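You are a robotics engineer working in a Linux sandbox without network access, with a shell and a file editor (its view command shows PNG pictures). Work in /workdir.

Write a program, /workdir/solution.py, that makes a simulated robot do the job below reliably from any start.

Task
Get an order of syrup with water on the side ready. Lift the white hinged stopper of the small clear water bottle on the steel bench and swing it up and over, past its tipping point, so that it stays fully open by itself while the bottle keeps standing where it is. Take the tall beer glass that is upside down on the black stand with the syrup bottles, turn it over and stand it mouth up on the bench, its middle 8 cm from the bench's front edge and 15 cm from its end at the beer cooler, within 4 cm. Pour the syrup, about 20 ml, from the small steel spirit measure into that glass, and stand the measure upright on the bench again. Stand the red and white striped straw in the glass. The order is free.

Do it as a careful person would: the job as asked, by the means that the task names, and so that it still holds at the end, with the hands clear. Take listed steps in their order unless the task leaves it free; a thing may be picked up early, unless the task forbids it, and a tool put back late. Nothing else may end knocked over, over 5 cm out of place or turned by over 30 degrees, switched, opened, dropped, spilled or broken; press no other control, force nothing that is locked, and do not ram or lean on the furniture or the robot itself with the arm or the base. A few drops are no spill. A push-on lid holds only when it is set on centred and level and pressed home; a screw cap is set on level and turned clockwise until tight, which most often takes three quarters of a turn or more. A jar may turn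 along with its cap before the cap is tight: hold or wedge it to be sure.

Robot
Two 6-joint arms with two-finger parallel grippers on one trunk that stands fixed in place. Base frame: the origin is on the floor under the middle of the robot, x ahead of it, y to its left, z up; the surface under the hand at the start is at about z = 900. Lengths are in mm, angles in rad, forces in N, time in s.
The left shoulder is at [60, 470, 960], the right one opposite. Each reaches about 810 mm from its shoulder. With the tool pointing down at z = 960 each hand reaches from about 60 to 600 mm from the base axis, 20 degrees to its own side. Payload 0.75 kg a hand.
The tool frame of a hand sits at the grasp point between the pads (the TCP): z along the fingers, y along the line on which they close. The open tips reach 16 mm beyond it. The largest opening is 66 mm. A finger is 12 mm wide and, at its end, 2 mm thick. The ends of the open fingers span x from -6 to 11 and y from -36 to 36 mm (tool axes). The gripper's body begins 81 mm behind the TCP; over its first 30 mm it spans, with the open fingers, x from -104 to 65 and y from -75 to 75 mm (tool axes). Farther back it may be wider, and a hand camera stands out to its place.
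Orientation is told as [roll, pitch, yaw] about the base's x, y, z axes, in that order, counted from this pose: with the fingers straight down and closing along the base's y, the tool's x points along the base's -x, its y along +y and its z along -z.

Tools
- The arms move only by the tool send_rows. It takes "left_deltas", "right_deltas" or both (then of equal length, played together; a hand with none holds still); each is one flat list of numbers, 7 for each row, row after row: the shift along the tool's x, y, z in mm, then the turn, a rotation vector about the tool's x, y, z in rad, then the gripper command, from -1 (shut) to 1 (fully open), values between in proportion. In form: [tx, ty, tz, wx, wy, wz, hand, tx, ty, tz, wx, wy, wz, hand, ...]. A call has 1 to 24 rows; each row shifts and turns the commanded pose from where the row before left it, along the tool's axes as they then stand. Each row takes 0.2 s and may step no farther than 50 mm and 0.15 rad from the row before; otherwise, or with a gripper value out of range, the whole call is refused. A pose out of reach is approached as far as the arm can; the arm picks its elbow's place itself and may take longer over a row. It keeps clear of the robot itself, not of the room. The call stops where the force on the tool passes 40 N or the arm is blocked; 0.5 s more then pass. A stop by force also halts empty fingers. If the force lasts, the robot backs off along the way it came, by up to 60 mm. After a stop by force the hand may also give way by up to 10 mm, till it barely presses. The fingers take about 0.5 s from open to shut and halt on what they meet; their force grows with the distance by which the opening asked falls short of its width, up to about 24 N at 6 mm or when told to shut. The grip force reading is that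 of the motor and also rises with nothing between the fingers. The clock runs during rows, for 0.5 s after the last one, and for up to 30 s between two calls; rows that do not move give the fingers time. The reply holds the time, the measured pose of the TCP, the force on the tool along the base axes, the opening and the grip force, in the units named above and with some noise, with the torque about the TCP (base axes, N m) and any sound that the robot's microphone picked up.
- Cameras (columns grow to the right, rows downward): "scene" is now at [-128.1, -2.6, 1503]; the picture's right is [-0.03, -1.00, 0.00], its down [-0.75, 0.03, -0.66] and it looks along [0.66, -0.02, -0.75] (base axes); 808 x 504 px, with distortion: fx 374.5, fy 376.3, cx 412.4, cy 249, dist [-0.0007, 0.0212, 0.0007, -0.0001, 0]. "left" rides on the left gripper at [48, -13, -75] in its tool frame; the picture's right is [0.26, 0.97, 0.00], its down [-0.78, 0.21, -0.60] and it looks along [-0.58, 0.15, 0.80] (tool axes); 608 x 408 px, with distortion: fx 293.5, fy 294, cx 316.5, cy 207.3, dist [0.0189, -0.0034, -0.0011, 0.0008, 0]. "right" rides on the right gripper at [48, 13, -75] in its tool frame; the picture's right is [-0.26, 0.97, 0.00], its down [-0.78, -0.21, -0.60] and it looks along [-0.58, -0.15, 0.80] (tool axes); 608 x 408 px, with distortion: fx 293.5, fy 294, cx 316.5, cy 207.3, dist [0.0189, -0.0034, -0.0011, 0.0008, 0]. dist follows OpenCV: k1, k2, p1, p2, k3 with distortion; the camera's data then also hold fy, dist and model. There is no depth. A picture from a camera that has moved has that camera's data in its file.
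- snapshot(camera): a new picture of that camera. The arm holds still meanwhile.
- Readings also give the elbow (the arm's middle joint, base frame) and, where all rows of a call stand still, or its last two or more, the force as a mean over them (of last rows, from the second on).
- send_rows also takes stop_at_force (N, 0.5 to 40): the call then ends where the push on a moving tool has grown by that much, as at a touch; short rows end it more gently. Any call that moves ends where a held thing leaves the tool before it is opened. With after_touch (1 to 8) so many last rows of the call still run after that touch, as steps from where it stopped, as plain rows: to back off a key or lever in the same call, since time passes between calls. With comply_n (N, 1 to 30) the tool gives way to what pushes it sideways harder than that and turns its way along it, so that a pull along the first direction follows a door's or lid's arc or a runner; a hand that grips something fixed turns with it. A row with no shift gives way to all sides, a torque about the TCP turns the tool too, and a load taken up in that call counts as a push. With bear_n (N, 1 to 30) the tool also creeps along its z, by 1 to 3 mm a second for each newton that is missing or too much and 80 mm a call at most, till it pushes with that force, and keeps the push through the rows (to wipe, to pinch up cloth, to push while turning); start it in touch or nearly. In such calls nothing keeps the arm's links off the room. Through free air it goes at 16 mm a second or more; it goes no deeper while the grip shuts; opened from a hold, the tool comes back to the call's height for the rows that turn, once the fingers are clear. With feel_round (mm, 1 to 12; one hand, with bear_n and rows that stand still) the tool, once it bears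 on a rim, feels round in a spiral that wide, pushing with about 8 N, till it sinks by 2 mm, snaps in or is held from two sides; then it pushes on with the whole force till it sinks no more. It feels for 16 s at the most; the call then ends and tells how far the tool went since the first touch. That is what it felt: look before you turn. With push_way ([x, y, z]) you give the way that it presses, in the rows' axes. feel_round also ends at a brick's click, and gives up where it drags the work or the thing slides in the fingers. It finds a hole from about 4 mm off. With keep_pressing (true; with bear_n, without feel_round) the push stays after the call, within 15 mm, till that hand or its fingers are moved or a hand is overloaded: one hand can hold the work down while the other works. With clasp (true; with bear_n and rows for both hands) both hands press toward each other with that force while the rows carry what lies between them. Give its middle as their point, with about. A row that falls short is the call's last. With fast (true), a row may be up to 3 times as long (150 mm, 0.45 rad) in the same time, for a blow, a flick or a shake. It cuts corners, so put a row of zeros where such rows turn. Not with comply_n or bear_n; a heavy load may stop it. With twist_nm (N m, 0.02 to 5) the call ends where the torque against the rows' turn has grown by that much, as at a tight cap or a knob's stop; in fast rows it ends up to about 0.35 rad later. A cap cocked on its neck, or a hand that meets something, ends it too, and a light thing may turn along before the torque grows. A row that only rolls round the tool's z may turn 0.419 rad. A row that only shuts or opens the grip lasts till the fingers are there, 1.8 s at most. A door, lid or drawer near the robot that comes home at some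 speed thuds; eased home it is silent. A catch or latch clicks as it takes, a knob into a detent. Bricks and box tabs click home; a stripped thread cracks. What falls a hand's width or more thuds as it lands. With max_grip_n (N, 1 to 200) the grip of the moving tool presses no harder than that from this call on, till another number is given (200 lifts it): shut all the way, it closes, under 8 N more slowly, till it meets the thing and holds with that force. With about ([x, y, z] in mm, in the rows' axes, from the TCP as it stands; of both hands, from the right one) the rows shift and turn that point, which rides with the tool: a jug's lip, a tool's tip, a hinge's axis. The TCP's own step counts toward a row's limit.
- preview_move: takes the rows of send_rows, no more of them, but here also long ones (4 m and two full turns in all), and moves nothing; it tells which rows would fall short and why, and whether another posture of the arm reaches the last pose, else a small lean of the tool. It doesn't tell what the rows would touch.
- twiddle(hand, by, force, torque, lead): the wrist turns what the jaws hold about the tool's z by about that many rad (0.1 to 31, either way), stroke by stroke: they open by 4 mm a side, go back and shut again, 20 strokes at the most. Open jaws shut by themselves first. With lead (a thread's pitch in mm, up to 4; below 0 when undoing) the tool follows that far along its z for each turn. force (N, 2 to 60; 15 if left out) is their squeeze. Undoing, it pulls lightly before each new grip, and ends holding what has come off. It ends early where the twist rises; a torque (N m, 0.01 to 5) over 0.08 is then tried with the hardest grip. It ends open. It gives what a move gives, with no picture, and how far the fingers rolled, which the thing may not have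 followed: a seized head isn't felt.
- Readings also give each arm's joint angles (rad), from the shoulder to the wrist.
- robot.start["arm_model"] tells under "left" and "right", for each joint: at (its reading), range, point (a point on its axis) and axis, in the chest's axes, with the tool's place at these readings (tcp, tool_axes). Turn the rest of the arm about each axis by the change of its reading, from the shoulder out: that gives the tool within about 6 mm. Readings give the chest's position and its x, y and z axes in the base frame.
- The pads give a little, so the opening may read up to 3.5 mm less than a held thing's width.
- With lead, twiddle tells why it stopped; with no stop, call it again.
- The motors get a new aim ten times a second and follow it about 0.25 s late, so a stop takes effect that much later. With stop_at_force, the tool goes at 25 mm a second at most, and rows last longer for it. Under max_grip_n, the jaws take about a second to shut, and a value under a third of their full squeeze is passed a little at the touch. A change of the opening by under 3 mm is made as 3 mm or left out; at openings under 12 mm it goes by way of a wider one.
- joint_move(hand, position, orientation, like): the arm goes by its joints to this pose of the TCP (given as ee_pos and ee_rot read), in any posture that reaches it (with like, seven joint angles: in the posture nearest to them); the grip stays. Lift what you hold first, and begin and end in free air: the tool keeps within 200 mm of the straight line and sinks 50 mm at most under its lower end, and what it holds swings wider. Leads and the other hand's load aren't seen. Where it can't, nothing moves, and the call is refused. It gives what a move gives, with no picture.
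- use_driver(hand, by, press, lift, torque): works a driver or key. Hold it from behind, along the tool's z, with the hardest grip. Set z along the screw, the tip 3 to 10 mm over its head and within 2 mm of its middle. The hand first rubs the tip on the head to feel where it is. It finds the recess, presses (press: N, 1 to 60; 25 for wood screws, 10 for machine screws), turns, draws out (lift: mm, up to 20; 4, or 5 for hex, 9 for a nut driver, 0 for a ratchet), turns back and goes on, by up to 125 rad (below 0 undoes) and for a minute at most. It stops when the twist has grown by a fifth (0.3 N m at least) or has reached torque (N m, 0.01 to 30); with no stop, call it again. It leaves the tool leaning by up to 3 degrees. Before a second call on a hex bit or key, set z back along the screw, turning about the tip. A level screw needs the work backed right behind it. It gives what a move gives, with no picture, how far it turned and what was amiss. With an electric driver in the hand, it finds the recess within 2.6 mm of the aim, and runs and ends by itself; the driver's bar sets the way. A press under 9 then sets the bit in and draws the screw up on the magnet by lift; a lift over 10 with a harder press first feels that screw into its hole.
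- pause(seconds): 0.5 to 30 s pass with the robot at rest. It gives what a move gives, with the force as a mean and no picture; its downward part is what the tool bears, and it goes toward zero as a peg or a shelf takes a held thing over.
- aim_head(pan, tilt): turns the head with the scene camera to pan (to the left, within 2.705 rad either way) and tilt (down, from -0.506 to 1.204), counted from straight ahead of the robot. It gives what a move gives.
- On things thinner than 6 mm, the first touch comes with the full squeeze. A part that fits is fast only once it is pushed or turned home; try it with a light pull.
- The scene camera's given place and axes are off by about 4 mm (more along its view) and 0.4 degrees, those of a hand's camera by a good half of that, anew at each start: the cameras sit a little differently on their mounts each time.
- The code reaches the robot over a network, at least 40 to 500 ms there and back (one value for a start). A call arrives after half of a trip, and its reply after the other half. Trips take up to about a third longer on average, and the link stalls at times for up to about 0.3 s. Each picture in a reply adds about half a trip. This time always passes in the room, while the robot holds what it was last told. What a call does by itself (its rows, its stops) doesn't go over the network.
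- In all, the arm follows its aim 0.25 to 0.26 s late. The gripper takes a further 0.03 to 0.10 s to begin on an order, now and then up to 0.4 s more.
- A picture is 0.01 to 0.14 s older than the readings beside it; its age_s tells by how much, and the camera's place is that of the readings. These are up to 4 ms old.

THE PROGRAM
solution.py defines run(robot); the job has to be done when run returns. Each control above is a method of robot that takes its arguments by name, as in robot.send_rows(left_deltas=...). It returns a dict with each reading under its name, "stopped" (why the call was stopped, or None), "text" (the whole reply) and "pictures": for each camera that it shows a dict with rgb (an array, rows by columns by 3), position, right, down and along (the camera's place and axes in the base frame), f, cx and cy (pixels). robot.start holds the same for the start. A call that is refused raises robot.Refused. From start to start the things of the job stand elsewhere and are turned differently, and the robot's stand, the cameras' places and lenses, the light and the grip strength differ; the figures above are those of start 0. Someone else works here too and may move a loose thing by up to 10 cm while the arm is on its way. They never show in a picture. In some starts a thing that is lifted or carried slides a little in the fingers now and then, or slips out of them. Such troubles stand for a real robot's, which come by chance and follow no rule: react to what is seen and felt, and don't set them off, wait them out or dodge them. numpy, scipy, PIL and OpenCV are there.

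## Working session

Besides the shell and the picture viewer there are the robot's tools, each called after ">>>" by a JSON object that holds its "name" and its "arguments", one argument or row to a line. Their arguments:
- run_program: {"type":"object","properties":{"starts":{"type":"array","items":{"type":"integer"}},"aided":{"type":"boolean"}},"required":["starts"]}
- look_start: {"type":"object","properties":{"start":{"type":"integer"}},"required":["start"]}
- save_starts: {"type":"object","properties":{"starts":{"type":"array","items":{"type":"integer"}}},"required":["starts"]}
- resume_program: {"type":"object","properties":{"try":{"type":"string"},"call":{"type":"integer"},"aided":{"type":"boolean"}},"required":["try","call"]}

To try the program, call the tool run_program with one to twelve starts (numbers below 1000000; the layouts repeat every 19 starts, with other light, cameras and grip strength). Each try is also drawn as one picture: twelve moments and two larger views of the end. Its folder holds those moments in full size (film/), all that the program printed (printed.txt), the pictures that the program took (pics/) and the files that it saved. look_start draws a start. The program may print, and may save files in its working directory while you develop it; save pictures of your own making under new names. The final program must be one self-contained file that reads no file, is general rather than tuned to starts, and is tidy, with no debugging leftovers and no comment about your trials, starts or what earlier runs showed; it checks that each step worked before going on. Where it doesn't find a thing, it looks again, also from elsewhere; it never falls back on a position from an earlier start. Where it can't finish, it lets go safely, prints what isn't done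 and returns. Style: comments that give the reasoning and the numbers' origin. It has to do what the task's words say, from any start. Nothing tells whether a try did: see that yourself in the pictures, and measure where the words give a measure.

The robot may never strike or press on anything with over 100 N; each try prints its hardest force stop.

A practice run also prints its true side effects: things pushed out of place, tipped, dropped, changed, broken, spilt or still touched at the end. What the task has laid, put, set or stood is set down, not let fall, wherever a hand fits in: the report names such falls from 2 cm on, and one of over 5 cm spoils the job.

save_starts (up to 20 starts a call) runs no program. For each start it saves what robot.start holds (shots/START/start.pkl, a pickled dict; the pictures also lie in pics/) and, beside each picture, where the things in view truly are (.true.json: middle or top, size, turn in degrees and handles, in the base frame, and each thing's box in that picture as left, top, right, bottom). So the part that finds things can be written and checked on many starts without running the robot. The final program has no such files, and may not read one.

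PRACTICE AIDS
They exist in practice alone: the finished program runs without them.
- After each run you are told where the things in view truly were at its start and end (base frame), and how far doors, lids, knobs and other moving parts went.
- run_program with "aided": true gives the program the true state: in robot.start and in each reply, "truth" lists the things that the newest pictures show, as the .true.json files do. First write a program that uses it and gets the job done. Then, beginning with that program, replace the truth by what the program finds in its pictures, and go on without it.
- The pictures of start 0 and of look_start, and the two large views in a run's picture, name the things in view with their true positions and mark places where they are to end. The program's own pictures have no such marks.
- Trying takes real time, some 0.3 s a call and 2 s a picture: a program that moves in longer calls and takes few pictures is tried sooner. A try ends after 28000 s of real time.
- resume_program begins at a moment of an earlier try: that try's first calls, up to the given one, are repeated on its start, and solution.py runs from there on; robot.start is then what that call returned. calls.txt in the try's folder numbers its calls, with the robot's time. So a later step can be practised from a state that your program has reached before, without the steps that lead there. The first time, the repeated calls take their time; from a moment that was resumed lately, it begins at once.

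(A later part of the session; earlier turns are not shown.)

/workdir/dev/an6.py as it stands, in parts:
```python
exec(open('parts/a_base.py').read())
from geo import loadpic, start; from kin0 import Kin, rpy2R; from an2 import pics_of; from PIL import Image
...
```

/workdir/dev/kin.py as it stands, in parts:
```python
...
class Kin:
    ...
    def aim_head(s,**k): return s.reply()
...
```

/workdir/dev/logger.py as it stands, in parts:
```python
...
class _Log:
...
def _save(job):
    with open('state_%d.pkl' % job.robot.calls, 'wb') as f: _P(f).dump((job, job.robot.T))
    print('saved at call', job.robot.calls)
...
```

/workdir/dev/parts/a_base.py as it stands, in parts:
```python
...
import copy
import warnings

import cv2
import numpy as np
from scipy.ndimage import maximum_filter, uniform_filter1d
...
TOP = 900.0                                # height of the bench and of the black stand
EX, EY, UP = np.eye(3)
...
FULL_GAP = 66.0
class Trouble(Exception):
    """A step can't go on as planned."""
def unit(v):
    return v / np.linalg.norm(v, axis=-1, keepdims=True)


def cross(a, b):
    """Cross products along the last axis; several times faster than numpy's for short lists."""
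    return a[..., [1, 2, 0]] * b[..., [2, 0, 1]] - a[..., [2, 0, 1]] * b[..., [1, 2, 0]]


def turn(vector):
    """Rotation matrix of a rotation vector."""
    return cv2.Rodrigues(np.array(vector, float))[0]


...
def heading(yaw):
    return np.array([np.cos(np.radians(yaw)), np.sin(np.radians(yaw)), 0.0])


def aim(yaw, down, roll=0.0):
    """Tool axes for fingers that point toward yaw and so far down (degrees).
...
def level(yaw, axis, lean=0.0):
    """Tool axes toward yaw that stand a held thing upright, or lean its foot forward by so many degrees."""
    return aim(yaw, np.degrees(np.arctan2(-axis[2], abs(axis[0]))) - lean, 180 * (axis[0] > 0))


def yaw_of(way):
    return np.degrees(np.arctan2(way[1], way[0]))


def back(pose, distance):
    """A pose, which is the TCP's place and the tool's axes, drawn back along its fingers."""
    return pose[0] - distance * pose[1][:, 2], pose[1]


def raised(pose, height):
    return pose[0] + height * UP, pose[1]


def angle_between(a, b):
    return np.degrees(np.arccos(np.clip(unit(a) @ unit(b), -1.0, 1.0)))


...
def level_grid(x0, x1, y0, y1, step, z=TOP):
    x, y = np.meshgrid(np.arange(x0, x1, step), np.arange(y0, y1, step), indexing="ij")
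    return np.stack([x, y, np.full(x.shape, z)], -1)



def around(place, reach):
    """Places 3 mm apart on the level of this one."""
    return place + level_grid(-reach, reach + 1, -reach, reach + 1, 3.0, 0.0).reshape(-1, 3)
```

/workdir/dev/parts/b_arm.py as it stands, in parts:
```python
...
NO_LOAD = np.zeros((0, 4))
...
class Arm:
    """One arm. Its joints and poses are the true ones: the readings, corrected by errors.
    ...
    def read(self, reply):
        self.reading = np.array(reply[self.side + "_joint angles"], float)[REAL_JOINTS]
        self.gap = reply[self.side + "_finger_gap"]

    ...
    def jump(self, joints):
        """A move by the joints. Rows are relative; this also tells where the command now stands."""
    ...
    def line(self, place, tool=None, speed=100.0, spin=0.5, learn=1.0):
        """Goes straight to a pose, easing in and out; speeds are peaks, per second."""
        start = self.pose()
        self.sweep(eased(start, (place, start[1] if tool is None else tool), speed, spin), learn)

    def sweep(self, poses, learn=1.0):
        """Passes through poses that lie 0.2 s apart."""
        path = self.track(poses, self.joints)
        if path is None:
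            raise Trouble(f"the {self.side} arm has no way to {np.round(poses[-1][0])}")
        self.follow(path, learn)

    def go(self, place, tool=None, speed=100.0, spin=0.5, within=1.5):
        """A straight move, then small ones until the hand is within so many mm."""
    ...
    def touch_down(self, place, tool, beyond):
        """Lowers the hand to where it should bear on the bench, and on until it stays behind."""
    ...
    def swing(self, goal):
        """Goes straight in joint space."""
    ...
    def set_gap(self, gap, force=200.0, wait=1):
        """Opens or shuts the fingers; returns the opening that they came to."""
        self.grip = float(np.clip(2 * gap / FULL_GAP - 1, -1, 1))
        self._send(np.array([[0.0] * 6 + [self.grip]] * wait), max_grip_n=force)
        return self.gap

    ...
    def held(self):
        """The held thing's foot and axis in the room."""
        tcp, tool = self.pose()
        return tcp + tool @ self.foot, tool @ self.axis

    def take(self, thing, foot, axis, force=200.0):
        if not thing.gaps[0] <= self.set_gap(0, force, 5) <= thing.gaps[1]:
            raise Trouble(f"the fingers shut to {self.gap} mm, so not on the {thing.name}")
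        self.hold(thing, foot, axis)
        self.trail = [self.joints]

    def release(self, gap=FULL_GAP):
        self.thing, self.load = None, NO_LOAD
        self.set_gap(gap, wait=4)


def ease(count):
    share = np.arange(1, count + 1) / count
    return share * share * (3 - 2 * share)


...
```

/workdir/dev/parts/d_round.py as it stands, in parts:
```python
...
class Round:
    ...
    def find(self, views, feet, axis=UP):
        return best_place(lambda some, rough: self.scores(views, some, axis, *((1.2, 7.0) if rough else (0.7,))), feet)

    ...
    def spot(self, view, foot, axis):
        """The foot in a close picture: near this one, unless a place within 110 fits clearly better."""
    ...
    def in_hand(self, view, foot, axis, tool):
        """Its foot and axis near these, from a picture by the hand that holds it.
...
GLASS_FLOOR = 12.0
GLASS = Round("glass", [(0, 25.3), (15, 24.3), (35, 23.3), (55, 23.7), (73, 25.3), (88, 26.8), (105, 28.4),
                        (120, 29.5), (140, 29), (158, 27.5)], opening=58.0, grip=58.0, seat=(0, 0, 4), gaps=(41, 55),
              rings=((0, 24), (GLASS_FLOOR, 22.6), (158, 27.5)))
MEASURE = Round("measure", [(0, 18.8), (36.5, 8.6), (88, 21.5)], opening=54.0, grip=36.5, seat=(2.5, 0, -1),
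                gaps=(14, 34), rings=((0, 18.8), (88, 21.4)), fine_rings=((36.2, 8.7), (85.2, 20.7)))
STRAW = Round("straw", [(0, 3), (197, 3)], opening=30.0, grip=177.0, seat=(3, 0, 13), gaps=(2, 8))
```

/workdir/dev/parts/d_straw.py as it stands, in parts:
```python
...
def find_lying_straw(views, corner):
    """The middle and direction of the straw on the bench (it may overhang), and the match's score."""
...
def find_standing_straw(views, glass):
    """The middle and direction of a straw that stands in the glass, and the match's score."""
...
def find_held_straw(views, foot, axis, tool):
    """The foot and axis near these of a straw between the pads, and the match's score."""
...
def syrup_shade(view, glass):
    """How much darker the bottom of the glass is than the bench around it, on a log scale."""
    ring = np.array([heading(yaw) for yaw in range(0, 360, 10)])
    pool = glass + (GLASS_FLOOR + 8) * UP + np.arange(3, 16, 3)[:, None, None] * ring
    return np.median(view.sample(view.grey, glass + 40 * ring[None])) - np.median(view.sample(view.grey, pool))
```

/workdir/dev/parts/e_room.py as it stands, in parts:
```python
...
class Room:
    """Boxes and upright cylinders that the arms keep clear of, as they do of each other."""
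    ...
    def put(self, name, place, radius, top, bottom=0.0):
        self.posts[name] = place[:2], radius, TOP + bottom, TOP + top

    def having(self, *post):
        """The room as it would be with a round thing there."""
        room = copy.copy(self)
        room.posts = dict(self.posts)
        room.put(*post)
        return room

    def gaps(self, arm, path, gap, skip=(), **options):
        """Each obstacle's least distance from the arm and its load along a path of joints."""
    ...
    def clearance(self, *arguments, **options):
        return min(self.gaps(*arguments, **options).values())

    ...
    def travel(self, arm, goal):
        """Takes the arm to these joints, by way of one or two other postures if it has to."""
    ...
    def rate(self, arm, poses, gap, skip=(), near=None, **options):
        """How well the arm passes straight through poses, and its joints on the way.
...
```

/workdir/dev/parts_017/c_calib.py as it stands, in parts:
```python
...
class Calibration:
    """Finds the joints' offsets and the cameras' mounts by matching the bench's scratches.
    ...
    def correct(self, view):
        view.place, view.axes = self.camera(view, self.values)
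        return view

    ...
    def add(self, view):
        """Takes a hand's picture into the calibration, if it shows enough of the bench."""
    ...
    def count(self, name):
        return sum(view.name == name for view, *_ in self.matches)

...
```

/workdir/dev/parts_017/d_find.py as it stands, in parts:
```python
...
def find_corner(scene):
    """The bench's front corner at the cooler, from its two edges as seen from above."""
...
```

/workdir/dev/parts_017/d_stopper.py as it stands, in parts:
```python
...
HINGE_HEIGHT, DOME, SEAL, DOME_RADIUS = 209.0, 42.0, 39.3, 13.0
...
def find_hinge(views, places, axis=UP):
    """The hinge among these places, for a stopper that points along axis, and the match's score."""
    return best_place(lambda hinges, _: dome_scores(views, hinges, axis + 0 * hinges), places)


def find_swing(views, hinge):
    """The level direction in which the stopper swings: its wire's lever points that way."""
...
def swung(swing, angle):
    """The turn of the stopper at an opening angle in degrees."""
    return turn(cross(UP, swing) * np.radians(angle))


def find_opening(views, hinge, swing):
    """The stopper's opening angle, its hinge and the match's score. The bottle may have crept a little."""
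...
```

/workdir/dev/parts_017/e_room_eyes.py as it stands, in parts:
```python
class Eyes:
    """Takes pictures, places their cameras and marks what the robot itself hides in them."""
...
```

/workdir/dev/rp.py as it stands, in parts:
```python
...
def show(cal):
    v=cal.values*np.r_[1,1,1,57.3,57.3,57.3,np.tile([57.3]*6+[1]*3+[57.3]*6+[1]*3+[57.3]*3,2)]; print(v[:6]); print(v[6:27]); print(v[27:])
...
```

```bash
cd /workdir/dev; sed -i '1i\\' parts/d_straw.py; cat > parts/f_job.py <<'E'


# --- The job -------------------------------------------------------------------------------

# Poses for calibrating, as (place from the bench's corner, yaw, down, roll): they all show the
# bare front of the bench, and between them every joint swings by a radian or so.
SURVEY = {
    "left": [((-80, -20, 210), -70, 40, -75), ((130, -30, 260), -100, 40, -105), ((100, -110, 200), -100, 40, -15),
             ((0, -150, 220), -50, 75, 60), ((-10, -120, 230), -20, 80, 0), ((-70, -180, 230), -40, 20, 165)],
    "right": [((20, -730, 170), 40, 30, -135), ((130, -560, 260), 100, 20, 105), ((60, -520, 200), 30, 85, 0),
              ((-20, -460, 220), -20, 50, 0), ((-60, -420, 170), 40, 40, -75)],
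}
# Where an idle hand waits: clear of the work, with its camera overlooking it.
LOOKOUT = {"left": ((15, -15, 290), -50, 62, 0), "right": ((-20, -450, 260), 50, 15, 180)}
# Further places to look down on while something doesn't show.
SEARCH = [("left", (130, -130, 60)), ("right", (110, -400, 40)), ("left", (220, -220, 60))]
BOTTLE = ("bottle", "neck", "stopper")
# Scores from which a match counts as a sighting: between what the things score and their look-alikes.
SIGHTED = {"stopper": 0.42, "measure": 0.3, "glass": 0.27, "straw": 0.5}
MOVED = 14.0  # a thing that is this far from where it was expected has been moved; less is corrected


def pick_best(options, need, what):
    """Of options that begin with their merit, the best without it."""
    merit, *rest = max(options, key=lambda option: option[0], default=(-np.inf,))
    print('   plan', what, 'merit %.1f' % merit)  #D
    if merit < need:
        raise Trouble(f"there is no clear way to {what}")
    return rest


class Job:
    """The arms, the cameras and the room, and what is known of the things."""

    def __init__(self, robot):
        self.robot = robot
        self.arms = {side: Arm(robot, side) for side in ("left", "right")}
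        self.left, self.right = self.arms["left"], self.arms["right"]
        self.eyes = Eyes(robot, self.arms)
        self.corner = self.room = None
        self.hinge, self.swing, self.opening = None, None, 0.0  # the stopper; its opening is in degrees
        self.measure = self.glass = self.straw = None  # the feet of the first two; the straw's middle and direction
        self.glass_taken = self.glass_up = self.poured = self.syrup_in = self.straw_in = False
        self.unseen = set(SIGHTED)

    def survey(self):
        """Finds the bench, and calibrates the arms and the cameras on it."""
        for pan, tilt in ((0.1, 0.8), (0.0, 0.9), (0.2, 0.7)):
            self.robot.aim_head(pan=pan, tilt=tilt)
            views = self.look("scene")
            self.corner = find_corner(views[0])
            if self.corner is not None:
                break
        else:
            raise Trouble("the bench's corner doesn't show")
        self.map_room(views, 15)  # a margin for what isn't calibrated yet
        self.eyes.calibration = calibration = Calibration(self.arms, views[0], self.corner)
        for side, arm in self.arms.items():
            arm.jump(arm.joints)
            for shift in ((0, 0, 0), (-20, -25, -15)):
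                for place, *angles in SURVEY[side]:
                    postures = [j for j in arm.postures(self.corner + place + shift, aim(*angles)) if j[4] > 0.3]
                    if postures and self.room.clearance(arm, postures[:1], FULL_GAP) > 10:
                        self.room.travel(arm, postures[0])
                        views += self.look(side)
                        calibration.add(views[-1])
                if calibration.count(side) >= 4:
                    break
            else:
                raise Trouble(f"the {side} hand's pictures don't match the bench")
        corner = find_corner(views[0])
        self.corner = self.corner if corner is None else corner
        self.map_room([calibration.correct(view) for view in views], 0)

    def map_room(self, views, margin):
        self.room = Room(self.corner, self.arms)
        self.hinge, score = find_hinge(views, self.bench_places(HINGE_HEIGHT))
        self.swing = find_swing(views, self.hinge)
        self.measure = MEASURE.find(views, self.bench_places())[0]
        self.glass = GLASS.find(views[:1], self.stand_places(), -UP)[0]
        print('map', self.corner, self.hinge, round(score, 2), self.swing, self.measure, self.glass)  #D
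        self.mark(margin)

    def mark(self, margin=0):
        """Enters the loose things in the room. The bottle's sizes are measured in pictures."""
        self.room.put("bottle", self.hinge, 35 + margin, 165)
        self.room.put("neck", self.hinge, 24 + margin, 266)
        dome = self.hinge + DOME * swung(self.swing, self.opening) @ UP
        self.room.put("stopper", dome, 20, dome[2] - TOP + 20, dome[2] - TOP - 20)
        self.room.put("measure", self.measure, 21 + margin, MEASURE.height)
        self.room.put("glass", self.glass, *((45, 215) if self.straw_in else (30 + margin, GLASS.height)))

    def bench_places(self, height=0.0):
        return self.corner + level_grid(10, 380, -650, -10, 3.0, height).reshape(-1, 3)

    def stand_places(self):
        return self.corner + level_grid(235, 400, 85, 230, 3.0, GLASS.height).reshape(-1, 3)

    def glass_places(self):
        """Where the glass can stand: not in the bottle, which looks like it, nor among the tumblers."""
        places = self.bench_places()
        return places[(places[:, 0] < self.corner[0] + 260) & (np.linalg.norm((places - self.hinge)[:, :2], axis=1) > 55)]

    def off_straw(self, place):
        """How far a place on the bench is from the straw that lies there."""
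        if self.straw is None:
            return np.inf
        middle, way = self.straw
        return np.linalg.norm(middle + np.clip((place - middle) @ way, -STRAW.height / 2, STRAW.height / 2) * way - place)

    def look(self, *cameras):
        return [self.eyes.take(name) for name in cameras]

    def reach(self, arm, place, tool):
        merit, path = self.room.rate(arm, [(place, tool)], arm.gap)
        if merit < 3:
            raise Trouble(f"the {arm.side} arm can't get to {np.round(place)}")
        if np.abs(path[0] - arm.joints).max() > 0.05:
            self.room.travel(arm, path[0])

    def point_camera(self, arm, target, distance, yaws, tilts):
        """Brings a hand's camera to look at a place. Tilts are pairs of down and roll."""
        options = []
        for rank, yaw in enumerate(yaws):
            for down, roll in tilts:
                tool = aim(yaw, down, roll)
                # The picture is clear of the fingers 18 degrees off their direction.
                place = target - tool @ (arm.mount_place + distance * unit(np.array([-0.33, 0.0, 1.0])))
                merit, path = self.room.rate(arm, [(place, tool)], arm.gap)
                if path:
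                    options.append((merit - 2 * rank - np.abs(path[0] - arm.joints).max(), path[0]))
        self.room.travel(arm, *pick_best(options, 5, f"look at {np.round(target)}"))

    def park(self):
        for arm in (self.left, self.right, self.left):  # one may be in the other's way at first
            with suppress(Trouble):
                place, *angles = LOOKOUT[arm.side]
                self.reach(arm, self.corner + place, aim(*angles))

    def inspect(self):
        """Finds out how everything stands, with the hands clear of it."""
        self.park()
        views = self.look("scene", "left", "right")
        self.locate(views)
        for side, place in SEARCH:
            if self.unseen:
                arm, target = self.arms[side], self.corner + place
                with suppress(Trouble):
                    self.point_camera(arm, target, 260, yaw_of(target - arm.model_points[1]) + np.array([0, 25, -25]),
                                      [(75, 0), (40, 180)])
                    views += self.look(side)
                    self.locate(views)
                self.park()

    def locate(self, views):
        """Finds the things in these pictures. One that doesn't show keeps its place as an obstacle."""
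        self.unseen = set()

        def sighted(name, score):
            print('   see', name, round(score, 2))  #D
            if score < SIGHTED[name]:
                self.unseen.add(name)
            return name not in self.unseen

        opening, hinge, score = find_stopper(views, self.bench_places(HINGE_HEIGHT), self.hinge, self.swing, self.opening)
        if sighted("stopper", score):
            if opening == 0 and np.linalg.norm(hinge - self.hinge) > MOVED:
                self.swing = find_swing(views, hinge)
            self.opening, self.hinge = opening, hinge
        foot, score = MEASURE.find(views, self.bench_places())
        if sighted("measure", score):
            self.measure = foot
        if self.glass_taken:
            foot, score = GLASS.find(views, self.glass_places())
            self.glass_up = sighted("glass", score)
            self.glass = foot if self.glass_up else self.glass
        self.syrup_in = self.glass_up and syrup_shade(views[0], self.glass) > 0.4
        self.straw_in = self.glass_up and find_standing_straw(views, self.glass)[2] >= SIGHTED["straw"]
        middle, way, score = find_lying_straw(views, self.corner)
        self.straw = (middle, way) if not self.straw_in and sighted("straw", score) else None
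        print('   state', self.opening, self.hinge, self.swing, self.measure, self.glass, self.glass_up, self.straw, self.straw_in, self.syrup_in, self.unseen)  #D
        if self.glass_up: print('   shade %.2f standing straw %.2f' % (syrup_shade(views[0], self.glass), find_standing_straw(views, self.glass)[2]))  #D
        self.mark()

    def check_bottle(self, views):
        hinge, score = find_hinge(views, around(self.hinge, 120), swung(self.swing, self.opening) @ UP)
        print('   hinge', hinge - self.hinge, round(score, 2))  #D
        if score < SIGHTED["stopper"] or np.linalg.norm(hinge - self.hinge) > MOVED:
            raise Trouble("the bottle isn't where it was")
        self.hinge = hinge

    def check_glass(self, views):
        """A hand hides part of the glass now, so another place has to fit clearly better to count."""
        foot, score = GLASS.find(views, self.glass_places())
        print('   check glass', foot - self.glass, round(score, 2), round(GLASS.find(views, around(self.glass, 3))[1], 2))  #D
        if np.linalg.norm(foot - self.glass) > 8 and score > GLASS.find(views, around(self.glass, 3))[1] + 0.04:
            raise Trouble("the glass isn't where it was")

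    def regard(self, arm):
        """Sees how the held thing lies in the fingers; tells whether it has slid since the last time."""
        view, = self.look(arm.side)
        foot, axis = arm.foot, arm.axis
        arm.hold(arm.thing, *arm.thing.in_hand(view, *arm.held(), arm.pose()[1]))
        return np.linalg.norm(arm.foot - foot) > 4 or angle_between(arm.axis, axis) > 4


def pick_up(job, arm, thing, foot, axis, tool):
    """Takes a standing thing from where the hand waits before it, and lifts it a little."""
    arm.set_gap(thing.opening)
    arm.go(*back(thing.grasp(foot, axis, tool), 55), speed=50)
    seen = thing.spot(job.look(arm.side)[0], foot, axis)
    if np.linalg.norm(seen - foot) > MOVED:
        raise Trouble(f"the {thing.name} isn't where it was")
    grasp = thing.grasp(seen, axis, tool)
    arm.line(*back(grasp, 25), 35)
    arm.go(*grasp, speed=25, within=2.5)
    arm.take(thing, seen, axis)
    print('   took', thing.name, arm.gap, tool.T @ (arm.pose()[0] - grasp[0]))  #D
    arm.line(*raised(arm.pose(), 25), 40)


def standing_pose(arm, place, yaw):
    tool = level(yaw, arm.axis)
    return place - tool @ arm.foot, tool


def plan_standing(job, arm, places, yaws):
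    """A place for the held thing, the earlier the better, the hand's yaw there and its way to above it."""
    room, now, options = job.room, arm.pose(), []
    for rank, place in enumerate(places):
        if max((option[0] for option in options), default=0) >= 14:
            break
        for yaw in yaws:
            pose = standing_pose(arm, place, yaw)
            for height in (30, 180):  # between the other things, or over the glass
                over = raised(pose, height)
                way = [now, raised(now, max(0.0, over[0][2] - now[0][2])), over, raised(pose, 30)]
                merit, path = room.rate(arm, way + [pose], arm.gap, ("bench",), arm.joints)
                if merit > 0 and room.gaps(arm, path[-1:], FULL_GAP, load=NO_LOAD)["bench"] > 4:
                    leaving = room.rate(arm, [pose, back(pose, 90)], FULL_GAP, ("bench",), path[-1], load=NO_LOAD)[0]
                    cost = rank / 2 + height / 90 + angle_between(now[1][:, 1], pose[1][:, 1]) / 30
                    options.append((min(merit, leaving) - cost, place, yaw, way[1:]))
    return pick_best(options, -2, f"stand the {arm.thing.name} on the bench")


def put_down(job, arm, places, yaws):
    """Stands the held thing on the bench and draws the hand back; returns where it stands."""
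    job.regard(arm)
    for _ in range(5):
        place, yaw, way = plan_standing(job, arm, places, yaws)
        print('   stand at', place - job.corner, yaw)  #D
        for pose in way:
            if np.linalg.norm(pose[0] - arm.pose()[0]) > 8:
                arm.line(*pose, 80)
        if job.regard(arm):
            continue
        arm.touch_down(*standing_pose(arm, place, yaw), 20)
        slid = job.regard(arm)
        foot, axis = arm.held()
        print('   down', slid, foot - place, angle_between(axis, UP))  #D
        if angle_between(axis, UP) < 8 and foot[2] < TOP + 6:  # it would topple from 20 degrees on
            arm.release()
            arm.line(*back(arm.pose(), 90), 60)
            return np.r_[foot[:2], TOP]
        arm.line(*raised(arm.pose(), 30), 40)
    raise Trouble(f"the {arm.thing.name} keeps sliding in the fingers")
E
cat > parts/g_stopper.py <<'E'


# --- The stopper ---------------------------------------------------------------------------

FULLY_OPEN = 125.0  # degrees; there it rests against the neck


def pushing_pose(job, angle, slant):
    """The shut right fingers lie across the back of the dome, which is at this opening angle.

    They come along the hinge from the right, or slanted from the front where the reach is short.
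    The TCP is 19 behind the dome's axis (13 for the dome, 6 for the finger) and at its height,
    and the tips reach 10 past its middle.
    """
    frame, tool = swung(job.swing, angle), aim(yaw_of(job.swing) - 90 - slant, 0, 180)
    return job.hinge + frame @ (51 * UP - 19 * job.swing - 6 * tool[:, 2]), frame @ tool


def holding_pose(job, slant):
    """The left fingers hold the neck 22 under the hinge, clear of the stopper's first 70 degrees."""
    tool = aim(yaw_of(job.swing) + 90 + slant, 5)
    return job.hinge - 22 * UP - 3 * tool[:, 2], tool


def open_stopper(job):
    """The wire's snap takes 5 N, which would tip the bottle, so the left hand holds it till then."""
    left, right, room = job.left, job.right, job.room
    first, shut = job.opening - 25, job.opening < 45
    options = []
    for slant in (0, 10, 20, 30):
        poses = [pushing_pose(job, angle, slant) for angle in np.linspace(first, FULLY_OPEN + 10, 9)]
        merit, path = room.rate(right, [back(poses[0], 70)] + poses + [back(poses[-1], 70)], 0, BOTTLE + ("other arm",))
        if path:  # a nearly straight elbow trails and sags more
            options.append((merit - slant / 5 - 30 * max(0.0, 0.8 - np.min(path, 0)[2]), slant, path[0]))
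    slant, pusher = pick_best(options, 0, "push the stopper")
    if shut:
        options = []
        for hold_slant in (25, 15, 35, 5, 45):
            hold = holding_pose(job, hold_slant)
            merit, path = room.rate(left, [back(hold, 80), hold], FULL_GAP, BOTTLE + ("other arm",))
            options.append((merit - abs(hold_slant - 25) / 5, hold_slant, path))
        hold_slant, path = pick_best(options, 0, "hold the bottle")
        room.travel(left, path[0])
    room.travel(right, pusher)
    job.check_bottle(job.look("scene", "right"))
    if shut:
        left.go(*back(holding_pose(job, hold_slant), 50))
        job.check_bottle(job.look("scene", "right"))
        left.go(*holding_pose(job, hold_slant), speed=40)
        if not 38 < left.set_gap(0, 15, 5) < 52:  # the neck is 45 thick there
            raise Trouble(f"the fingers shut to {left.gap} mm, so not on the bottle's neck")
    right.set_gap(0)
    right.go(*back(pushing_pose(job, first, slant), 40))
    right.line(*pushing_pose(job, first, slant), 40)
    angle = first + 15
    right.line(*pushing_pose(job, angle, slant), 25)
    if shut:
        right.sweep([pushing_pose(job, a, slant) for a in angle + (55 - angle) * ease(24)], learn=0)
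        left.release()
        left.line(*back(holding_pose(job, hold_slant), 80), 50)
        angle = 55
    right.sweep([pushing_pose(job, a, slant) for a in angle + (FULLY_OPEN + 4 - angle) * ease(24)], learn=0)
    clear = pushing_pose(job, FULLY_OPEN - 13, slant)
    right.line(*clear, 25)
    right.line(*back(clear, 80), 60)
    right.release()
    job.opening = FULLY_OPEN
E
cat > parts/h_glass.py <<'E'


# --- The glass -----------------------------------------------------------------------------

GLASS_GOAL = np.array([80.0, -150.0, 0.0])  # from the bench's corner
FLIP = np.array([-10.0, -30.0, 205.0])      # where there is room to turn it over, above the measure's height


def take_from_stand(job):
    """Takes the glass with the camera underneath, so that this is on top once the glass is turned."""
    arm, room = job.left, job.room
    for yaw, down in ((50, 35), (35, 50), (65, 25)):
        tool = aim(yaw, down)
        with suppress(Trouble):
            job.reach(arm, job.corner + [278, 161, 120] - 110 * tool[:, 2], tool)  # the free part of the stand
        foot, score = GLASS.find(job.look("left"), job.stand_places(), -UP)
        print('   first look', foot - job.glass, round(score, 2))  #D
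        if score >= SIGHTED["glass"]:
            break
    else:
        raise Trouble("the glass doesn't show on the stand")
    job.glass = foot
    job.mark()
    options = []
    for yaw in range(10, 66, 5):
        grasp = GLASS.grasp(foot, -UP, aim(yaw, -4))  # 4 degrees up suit the wrist once it is turned
        merit, path = room.rate(arm, [back(grasp, 90), grasp, raised(grasp, 25), raised(back(grasp, 110), 25)],
                                GLASS.opening, ("glass",))
        options.append((merit, grasp[1], path))
    tool, path = pick_best(options, -2, "take the glass")
    print('   glass yaw', yaw_of(tool[:, 2]))  #D
    room.travel(arm, path[0])
    job.glass_taken = True
    pick_up(job, arm, GLASS, foot, -UP, tool)
    arm.line(*back(arm.pose(), 110), 80)
    # The wrist keeps its bend on the way out; the half turn is then a roll in free air.
    path = room.rate(arm, [(job.corner + FLIP, aim(10, 0))], arm.gap, near=arm.joints)[1]
    if path:
        room.travel(arm, path[0])
    job.reach(arm, job.corner + FLIP, aim(10, 0, 180))


def take_from_bench(job):
    arm, options = job.left, []
    for yaw in range(-75, 31, 15):
        grasp = GLASS.grasp(job.glass, UP, aim(yaw, 4, 180))
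        merit, path = job.room.rate(arm, [back(grasp, 90), grasp, raised(grasp, 30)], GLASS.opening, ("glass",))
        options.append((merit - abs(yaw) / 30, grasp[1], path))
    tool, path = pick_best(options, 0, "take the glass")
    job.room.travel(arm, path[0])
    pick_up(job, arm, GLASS, job.glass, UP, tool)


def put_glass(job, places):
    job.glass = put_down(job, job.left, places, range(-60, 31, 15))
    job.glass_up = True
    job.mark()


def stand_glass(job):
    if not job.poured and "measure" not in job.unseen:
        make_room(job)
    if job.glass_up:
        take_from_bench(job)
    else:
        take_from_stand(job)
    # If the straw or the measure is in the way, part of the 4 cm that are allowed is used.
    places = [job.corner + GLASS_GOAL + reach * heading(yaw)
              for reach in (0, 15, 28) for yaw in (range(0, 360, 45) if reach else [0])]
    put_glass(job, sorted(places, key=lambda place: -min(job.off_straw(place), 32)))
E
cat > parts/i_syrup.py <<'E'


# --- The syrup -----------------------------------------------------------------------------

MEASURE_PITCH = 33.0  # much flatter, and the hand's camera would touch the bench
# Free places for the measure, from the bench's corner. At the last two the hand overhangs an
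# edge, so they will do even when the measure has slid and the hand must lie flat.
MEASURE_PLACES = [(185, -85, 0), (150, -60, 0), (215, -70, 0), (60, -50, 0), (170, -42, 0), (40, -60, 0)]


def measure_grasps(room, arm, foot):
    """Ways to take the measure and lift it over the glass, as (merit, tool axes, joints before it)."""
    options, skip = [(0.0, None, None)], ("measure", "bench", "other arm")
    for yaw in range(-120, 61, 10):
        grasp = MEASURE.grasp(foot, UP, aim(yaw, MEASURE_PITCH))
        merit, path = room.rate(arm, [back(grasp, 75), grasp], MEASURE.opening, skip)
        if merit > 0:
            lift = room.rate(arm, [grasp, raised(grasp, 175)], 25, skip, path[-1])[0]
            options.append((min(merit, lift), grasp[1], path[0]))
    return options


def freedom(job, measure, glass):
    """The clearance with which the hand could take the measure, with it and the glass at these places."""
    room = job.room.having("glass", glass, 32, GLASS.height)
    return max(option[0] for option in measure_grasps(room, job.left, measure))


def measure_places(job):
    return [place for place in job.corner + MEASURE_PLACES if job.off_straw(place) > 45]


def take_measure(job):
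    tool, joints = pick_best(measure_grasps(job.room, job.left, job.measure), 3, "take the measure")
    job.room.travel(job.left, joints)
    if np.linalg.norm(MEASURE.spot(job.look("left")[0], job.measure, UP) - job.measure) > MOVED:
        raise Trouble("the measure isn't where it was")
    pick_up(job, job.left, MEASURE, job.measure, UP, tool)


def put_measure(job, places):
    yaw = yaw_of(job.left.pose(job.left.trail[0])[1][:, 2])
    job.measure = put_down(job, job.left, places, [yaw, *range(-100, 21, 20)])
    job.mark()


def make_room(job):
    """Moves the measure if the hand couldn't get at it once the glass stands in its place."""
    goal = job.corner + GLASS_GOAL
    now = freedom(job, job.measure, goal)
    print('   freedom', now)  #D
    if now < 14:
        places = [place for place in measure_places(job) if freedom(job, place, goal) >= 14]
        if places:
            take_measure(job)
            put_measure(job, places)


def clear_glass(job):
    """Stands the glass aside, where someone has put the measure too close to it."""
    places = [job.corner + [x, y, 0] for x in (50, 110) for y in (-50, -240, -300)]
    places = [place for place in places if job.off_straw(place) > 32 and freedom(job, job.measure, place) >= 6]
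    if not places:
        raise Trouble("there is no clear way to take the measure")
    take_from_bench(job)
    put_glass(job, places)


def pouring_poses(job, yaw, side, tilts):
    """The hand's poses at these tilts, for pouring at side degrees from the fingers' direction.

    The lip stays 8 short of the glass's middle, and sinks as soon as the measure's foot and the
    fingers have swung clear of the rim.
    """
    way, upright = heading(yaw + side), level(yaw, job.left.axis)
    lip = job.left.foot + upright.T @ (MEASURE.height * UP + MEASURE.radii[-1] * way)
    poses = []
    for tilt in tilts:
        tool = turn(cross(UP, way) * np.radians(tilt)) @ upright
        height = GLASS.height + np.interp(tilt, [0, 15, 30, 45, 65], [113, 108, 68, 38, 20])
        poses.append((job.glass + height * UP - 8 * way - tool @ lip, tool))
    return poses


def bring_over_glass(job):
    """Carries the measure upright to where the pouring begins; returns yaw and side for it."""
    arm, now, options = job.left, job.left.pose(), []
    for yaw, side in ((-10, 45), (-30, 45), (-50, 45), (10, 45), (-50, -45), (-70, -45), (-90, -45)):
        poses = pouring_poses(job, yaw, side, range(0, 121, 15))
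        lifted = raised(now, max(0.0, poses[0][0][2] - now[0][2]))
        merit, _ = job.room.rate(arm, [now, lifted] + poses, arm.gap, ("bench",), arm.joints, load=NO_LOAD)
        options.append((merit - angle_between(poses[0][1][:, 1], now[1][:, 1]) / 40, yaw, side, lifted, poses[0]))
    yaw, side, lifted, over = pick_best(options, 0, "pour")
    print('   pour', yaw, side)  #D
    arm.line(*lifted, 70)
    arm.go(*over, speed=80, within=2)
    return yaw, side


def pour_syrup(job):
    arm = job.left
    if freedom(job, job.measure, job.glass) < 6:
        return clear_glass(job)
    take_measure(job)
    job.regard(arm)
    for _ in range(5):
        yaw, side = bring_over_glass(job)
        job.check_glass(job.look("scene", "right"))
        if job.regard(arm):
            continue
        poses = pouring_poses(job, yaw, side, [0, *35 * ease(14)])  # the syrup is still short of the lip there
        arm.sweep(poses)
        if not job.regard(arm):
            break
        arm.sweep(poses[::-1])
    else:
        raise Trouble("the measure keeps sliding in the fingers")
    arm.sweep(pouring_poses(job, yaw, side, 35 + 80 * ease(36)))
    arm.sweep(pouring_poses(job, yaw, side, [115] * 15))  # 3 s for it to drain
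    job.poured = True
    arm.sweep(pouring_poses(job, yaw, side, 115 - 115 * ease(30)))
    put_measure(job, [job.measure] + measure_places(job))
E
cat > parts/j_straw.py <<'E'


# --- The straw -----------------------------------------------------------------------------

STRAW_DEPTH = GLASS.height - GLASS_FLOOR - 5  # it is let go 5 over the glass's floor


def inserting_poses(job, foot, axis, yaw, depths):
    """The hand's poses for the straw's foot at these depths under the rim; foot and axis are in tool axes.

    The straw passes through the middle of the mouth. It enters at a slant, which spares the arm
    60 of its reach, and straightens so that its foot stays within 9 of the glass's axis.
    """
    poses = []
    for depth in depths:
        slant = min(np.radians(20), np.arctan2(9, depth))
        tool = level(yaw, axis, np.degrees(slant))
        tip = job.glass + (GLASS.height - depth) * UP + max(depth, 0) * np.tan(slant) * heading(yaw)
        poses.append((tip - tool @ foot, tool))
    return poses


def insertion(job, arm, foot, axis):
    """The best heading for putting the straw in, as (merit, yaw, joints over the glass)."""
    options = [(-np.inf, None, None)]
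    for yaw in yaw_of(job.glass - arm.model_points[1]) + np.array([-25, -15, -35, 15, 25, 35]):
        poses = inserting_poses(job, foot, axis, yaw, [-35, 0, 25, 60, 100, STRAW_DEPTH])
        merit, path = job.room.rate(arm, poses + [back(poses[-1], 60)], STRAW.opening, ("other arm",), load=NO_LOAD)
        if path:  # a nearly straight elbow trails and sags more
            options.append((merit - 30 * max(0.0, 0.9 - np.min(path, 0)[2]), yaw, path[0]))
    return max(options, key=lambda option: option[0])


def straw_grasp(middle, axis, lean):
    """The pose with the fingertips on the bench, astride the straw near the end that axis points to."""
    return STRAW.grasp(middle - STRAW.height / 2 * axis, axis, aim(yaw_of(-axis), 90 - lean))


def take_straw(job):
    """Takes it by one end, with whichever hand has the most room for that and for putting it in."""
    (middle, way), options = job.straw, []
    for arm in (job.right, job.left):
        for lean in (0, 15, -15):
            place, tool = straw_grasp(middle, way, lean)
            later = insertion(job, arm, tool.T @ (middle - STRAW.height / 2 * way - place), tool.T @ way)[0]
            for axis in (way, -way):
                grasp = straw_grasp(middle, axis, lean)
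                merit, path = job.room.rate(arm, [raised(grasp, 60), grasp], STRAW.opening, ("bench", "other arm"))
                options.append((min(merit, later + 8) - abs(lean) / 5, arm, axis, lean, path))
    arm, axis, lean, path = pick_best(options, 0, "take the straw")
    print('   straw plan', arm.side, axis, lean)  #D
    job.room.travel(arm, path[0])
    seen, way, score = find_lying_straw(job.look("scene", arm.side), job.corner)
    print('   straw again', seen - middle, way, round(score, 2))  #D
    way *= np.sign(way @ axis)
    if score < SIGHTED["straw"] or np.linalg.norm(seen - middle) > MOVED or angle_between(way, axis) > 10:
        raise Trouble("the straw isn't where it was")
    arm.set_gap(STRAW.opening)
    arm.touch_down(*straw_grasp(seen, way, lean), 12)
    arm.take(STRAW, seen - STRAW.height / 2 * way, way, 8)  # more force would crush the paper
    arm.line(*raised(arm.pose(), 60), 60)
    return arm


def watch_straw(job, arm, watcher):
    """Sees from the side how the straw lies in the fingers; tells whether it has slid."""
    views, before = job.look("scene", watcher.side), arm.foot
    foot, axis, score = find_held_straw(views[1:], *arm.held(), arm.pose()[1])
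    print('   watch', foot - arm.held()[0], angle_between(axis, arm.held()[1]), round(score, 2), job.robot.T.get('paper straw'))  #D
    if score >= SIGHTED["straw"]:
        arm.hold(STRAW, foot, axis)
    job.check_glass(views)
    return np.linalg.norm(arm.foot - before) > 10


def stand_straw(job):
    """The holding hand hides the straw from its own camera and the scene's, so the other hand watches."""
    arm = take_straw(job)
    watcher, side = (job.left, -1) if arm is job.right else (job.right, 1)
    yaw, joints = pick_best([insertion(job, arm, arm.foot, arm.axis)], -5, "put the straw in")
    job.room.travel(arm, joints)
    with suppress(Trouble):  # its lookout shows the straw too, only less squarely
        job.point_camera(watcher, job.glass + 190 * UP, 290, yaw + side * np.array([90, 70, 110, 50]), [(15, 180), (50, 0)])
    for _ in range(5):
        slid = watch_straw(job, arm, watcher)
        arm.go(*inserting_poses(job, arm.foot, arm.axis, yaw, [-20])[0], speed=40, within=2)
        if slid:
            continue
        poses = inserting_poses(job, arm.foot, arm.axis, yaw, -20 + (STRAW_DEPTH + 20) * ease(28))
        arm.sweep(poses)
        watch_straw(job, arm, watcher)
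        if np.linalg.norm((arm.held()[0] - job.glass)[:2]) < GLASS.radii[0]:
            break
        arm.sweep(poses[::-1])
    else:
        raise Trouble("the straw doesn't go into the glass")
    arm.release(STRAW.opening)
    arm.line(*back(arm.pose(), 60), 50)
    arm.release()
    job.straw_in = True
E
cat > parts/k_run.py <<'E'


# --- The whole order -----------------------------------------------------------------------

TRIES = 5


def let_go(job, arm):
    """Puts back what the hand holds, and draws the hand out from among the things."""
    if arm.thing is MEASURE:  # it may have slid, and would then topple if put back blindly
        with suppress(Trouble):
            put_measure(job, [job.measure] + measure_places(job))
    if arm.thing:
        taken = arm.pose(arm.trail[0])
        for joints in arm.trail[:0:-1]:
            if np.linalg.norm(arm.pose(joints)[0] - taken[0]) > 15:
                arm.swing(joints)
        arm.touch_down(*taken, 20)
    if arm.gap > 1.5:  # shut fingers may lie against the stopper, and are opened only once they are out
        arm.release(min(arm.gap + 30, FULL_GAP))
    if job.room.clearance(arm, [arm.joints], arm.gap) < 25:
        with suppress(Trouble):
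            arm.line(*back(arm.pose(), 70), 50)
    arm.release()


def to_do(job):
    """What isn't so yet, each with the step that can bring it about as things stand, if there is one."""
    stopper, measure, straw = (name not in job.unseen for name in ("stopper", "measure", "straw"))
    # 32 of the 40 allowed leave 8 for errors in the corner and the glass; 112 degrees likewise.
    placed = job.glass_up and np.linalg.norm(job.glass - job.corner - GLASS_GOAL) < 32
    goals = [("the bottle's stopper is fully open", stopper and job.opening >= 112, stopper and open_stopper),
             ("the glass stands mouth up in its place", placed, stand_glass),
             ("the syrup is in the glass", job.poured and job.syrup_in,
              job.glass_up and measure and not job.straw_in and pour_syrup),
             ("the measure stands upright on the bench", measure, None),
             ("the straw stands in the glass", job.straw_in, job.glass_up and straw and stand_straw)]
    return [(goal, step) for goal, met, step in goals if not met]


def run(robot):
    """Looks, does the first thing that is still to be done, and looks again.

    So each step is checked before the next, and what someone has moved meanwhile is put right.
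    """
    robot = _Log(robot)  #D
    job = Job(robot)
    tries = Counter()
    try:
        job.survey()
        while True:
            robot.tag = 'inspect'  #D
            job.inspect()
            _save(job)  #D
            steps = [step for _, step in to_do(job) if step and tries[step] < TRIES]
            if not steps:
                break
            tries[steps[0]] += 1
            robot.tag = steps[0].__name__; print('STEP', robot.tag, robot.last['time_s'])  #D
            try:
                steps[0](job)
            except (Trouble, robot.Refused) as trouble:
                print(f"Breaking off {steps[0].__name__}: {trouble}.")
                for arm in job.arms.values():
                    let_go(job, arm)
            job.mark()
    except (Trouble, robot.Refused) as trouble:
        print(f"Giving up: {trouble}.")
    missing = [goal for goal, _ in to_do(job)]
    print("Not done: " + "; ".join(missing) + "." if missing else "The order is ready.")
E
python3 - <<'E'
def sub(f,a,b,n=1):
    s=open(f).read(); assert s.count(a)>=1,(f,a); open(f,'w').write(s.replace(a,b,n))
sub('parts/a_base.py','import warnings\n','import warnings\nfrom collections import Counter\nfrom contextlib import suppress\n')
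s=open('parts/d_stopper.py').read()
s+='''

def find_stopper(views, places, hinge, swing, opening):
    """The same for a bottle that may have been moved to any of these places, shut or as open as before."""
    found = [(angle, *find_hinge(views, places, swung(swing, angle) @ UP)) for angle in {0.0, opening}]
    unmoved = find_opening(views, hinge, swing)
    if unmoved[0] >= 30:  # short of that, its wire pulls it shut
        found.append(unmoved)
    return max(found, key=lambda match: match[2] + 0.05 * (match is unmoved))
'''
open('parts/d_stopper.py','w').write(s)
E
python3 build.py logger.py; cat h16.py | head -40; cat rp.py
```

```text
1873 lines
from h5 import *
def held_data():
    out=[]
    for r in ('017_start0','017_start3','017_start9','017_start18','018_start0'):
        R=replay(r) if r[:3]=='017' else Replay(r,calibrate=False,base=replay('017_start0'))
        for v in R.views:
            if v.name=='left': v.tcp,v.tool=tool_of(R,v); v.run=r; out.append(v)
    return out
if __name__=='__main__':
  D=held_data(); rng=np.random.default_rng(0); last=None
  for v in D:
    for th,nm,h in ((MEASURE,'spirit measure',44),(GLASS,'tall beer glass',79)):
        t=v.truth.get(nm)
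        if not t: continue
        ax=UP if t['tilt']<90 else -UP; foot=np.array(t['centre'],float)-h*ax
        loc=v.tool.T@(foot+th.grip*ax-v.tcp)
        if v.gap>50 and 35<loc[2]<100 and np.hypot(*loc[:2])<20 and t['tilt'] in (0,1,179,180):
            f,s=th.refine(v,foot,ax); f,s=th.refine(v,f,ax); res=[]
            for k in range(4):
                a=th.refine(v,f+rng.uniform(-6,6,3),ax); res.append('%.1f'%np.linalg.norm(a[0]-f))
            bad=[]
            for d in (15,20,25,30,40,60,90):
                r=[th.refine(v,f+d*heading(y),ax) for y in range(0,360,60)]
                bad.append(max([b for a,b in r if np.linalg.norm(a-f)>5],default=0))
            print(v.run,v.file,th.name,'true %.2f'%s,v.tool.T@(f+th.grip*ax-v.tcp),'z %.1f'%f[2],res,'false',np.array(bad),flush=True)
# offline replay of a logged run: rebuilds arms, eyes, views
from off import *
import lg, os
class Rob:
    Refused=RuntimeError
class Replay:
    def __init__(s,run,calibrate=True,base=None):
        s.run=os.path.basename(sorted(glob.glob(f'/workdir/runs/{run}*'))[-1]); s.L=L=lg.load(s.run)
        files=sorted(glob.glob(f'/workdir/runs/{s.run}/pics/*.png'))
        s.files=files
        rob=Rob(); rob.start=dict(L[0]['r'])
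        if base is None:
            for c in rob.start['pictures']: rob.start['pictures'][c]['rgb']=np.array(Image.open(f'/workdir/runs/{s.run}/pics/000_{c}.png').convert('RGB'))
            s.arms={k:Arm(rob,k) for k in('left','right')}; s.eyes=Eyes(rob,s.arms)
        else:
            s.arms=base.arms; s.eyes=base.eyes; s.eyes.robot=rob
        shots=[f for f in files if not os.path.basename(f).startswith('000')]
        n=sum(e['name']=='snapshot' for e in L); shots=shots[len(shots)-n:]
        s.views=[]; k=0; s.truth={}
        for e in L:
            r=e['r']
            if 'left_joint angles' in r:
                for a in s.arms.values():
                    old=a.reading; a.read(r); a.wrench=np.r_[r[a.side+'_force'],r[a.side+'_torque']]
                    a.dirn=np.where(np.abs(a.reading-old)>0.005,np.sign(a.reading-old),getattr(a,'dirn',np.zeros(6)))
            for t in r.get('truth',[]): s.truth[t['name']]=t
            if e['name']=='snapshot':
                c=e['kw']['camera']; p=dict(r['pictures'][c]); p['rgb']=np.array(Image.open(shots[k]).convert('RGB'))
                rob.snapshot=lambda camera,p=p:{'pictures':{camera:p}}
                v=s.eyes.take(c); v.file=os.path.basename(shots[k]); v.tag=e['tag']; v.wrench=getattr(s.arms.get(c),'wrench',None); v.dirn=getattr(s.arms.get(c),'dirn',None); v.truth=dict(s.truth); v.gap=s.arms[c].gap if c!='scene' else None; k+=1; s.views.append(v)
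                if calibrate and c=='scene' and s.eyes.calibration is None:
                    s.eyes.calibration=Calibration(s.arms,v,find_corner(v))
                elif calibrate and c!='scene' and s.eyes.calibration and e['tag'] in('','cal'): s.eyes.calibration.add(v)
        s.cal=s.eyes.calibration
        if s.cal:
            for v in s.views: s.cal.correct(v)
def report(cal):
    for view,rays,sr,w in cal.matches:
        cal.correct(view); t=at_height(cal.scene.place,sr@cal.scene.axes.T,TOP)
        m=cal._misses(view.place,view.axes,rays,t,w)
        fit=least_squares(lambda v:cal._misses(view.place+v[3:],turn(v[:3])@view.axes,rays,t,w).ravel(),np.zeros(6),x_scale=[.01]*3+[3]*3)
        print(getattr(view,'file',''),len(rays),'rms %.2f free %.2f'%(np.sqrt((m**2).mean()),np.sqrt((fit.fun**2).mean())),'dpos',fit.x[3:],'drot',np.degrees(fit.x[:3]),view.joints)
def show(cal):
    v=cal.values*np.r_[1,1,1,57.3,57.3,57.3,np.tile([57.3]*6+[1]*3+[57.3]*6+[1]*3+[57.3]*3,2)]; print(v[:6]); print(v[6:27]); print(v[27:])
if __name__=='__main__':
    R=Replay(sys.argv[1]); report(R.cal); show(R.cal)
```

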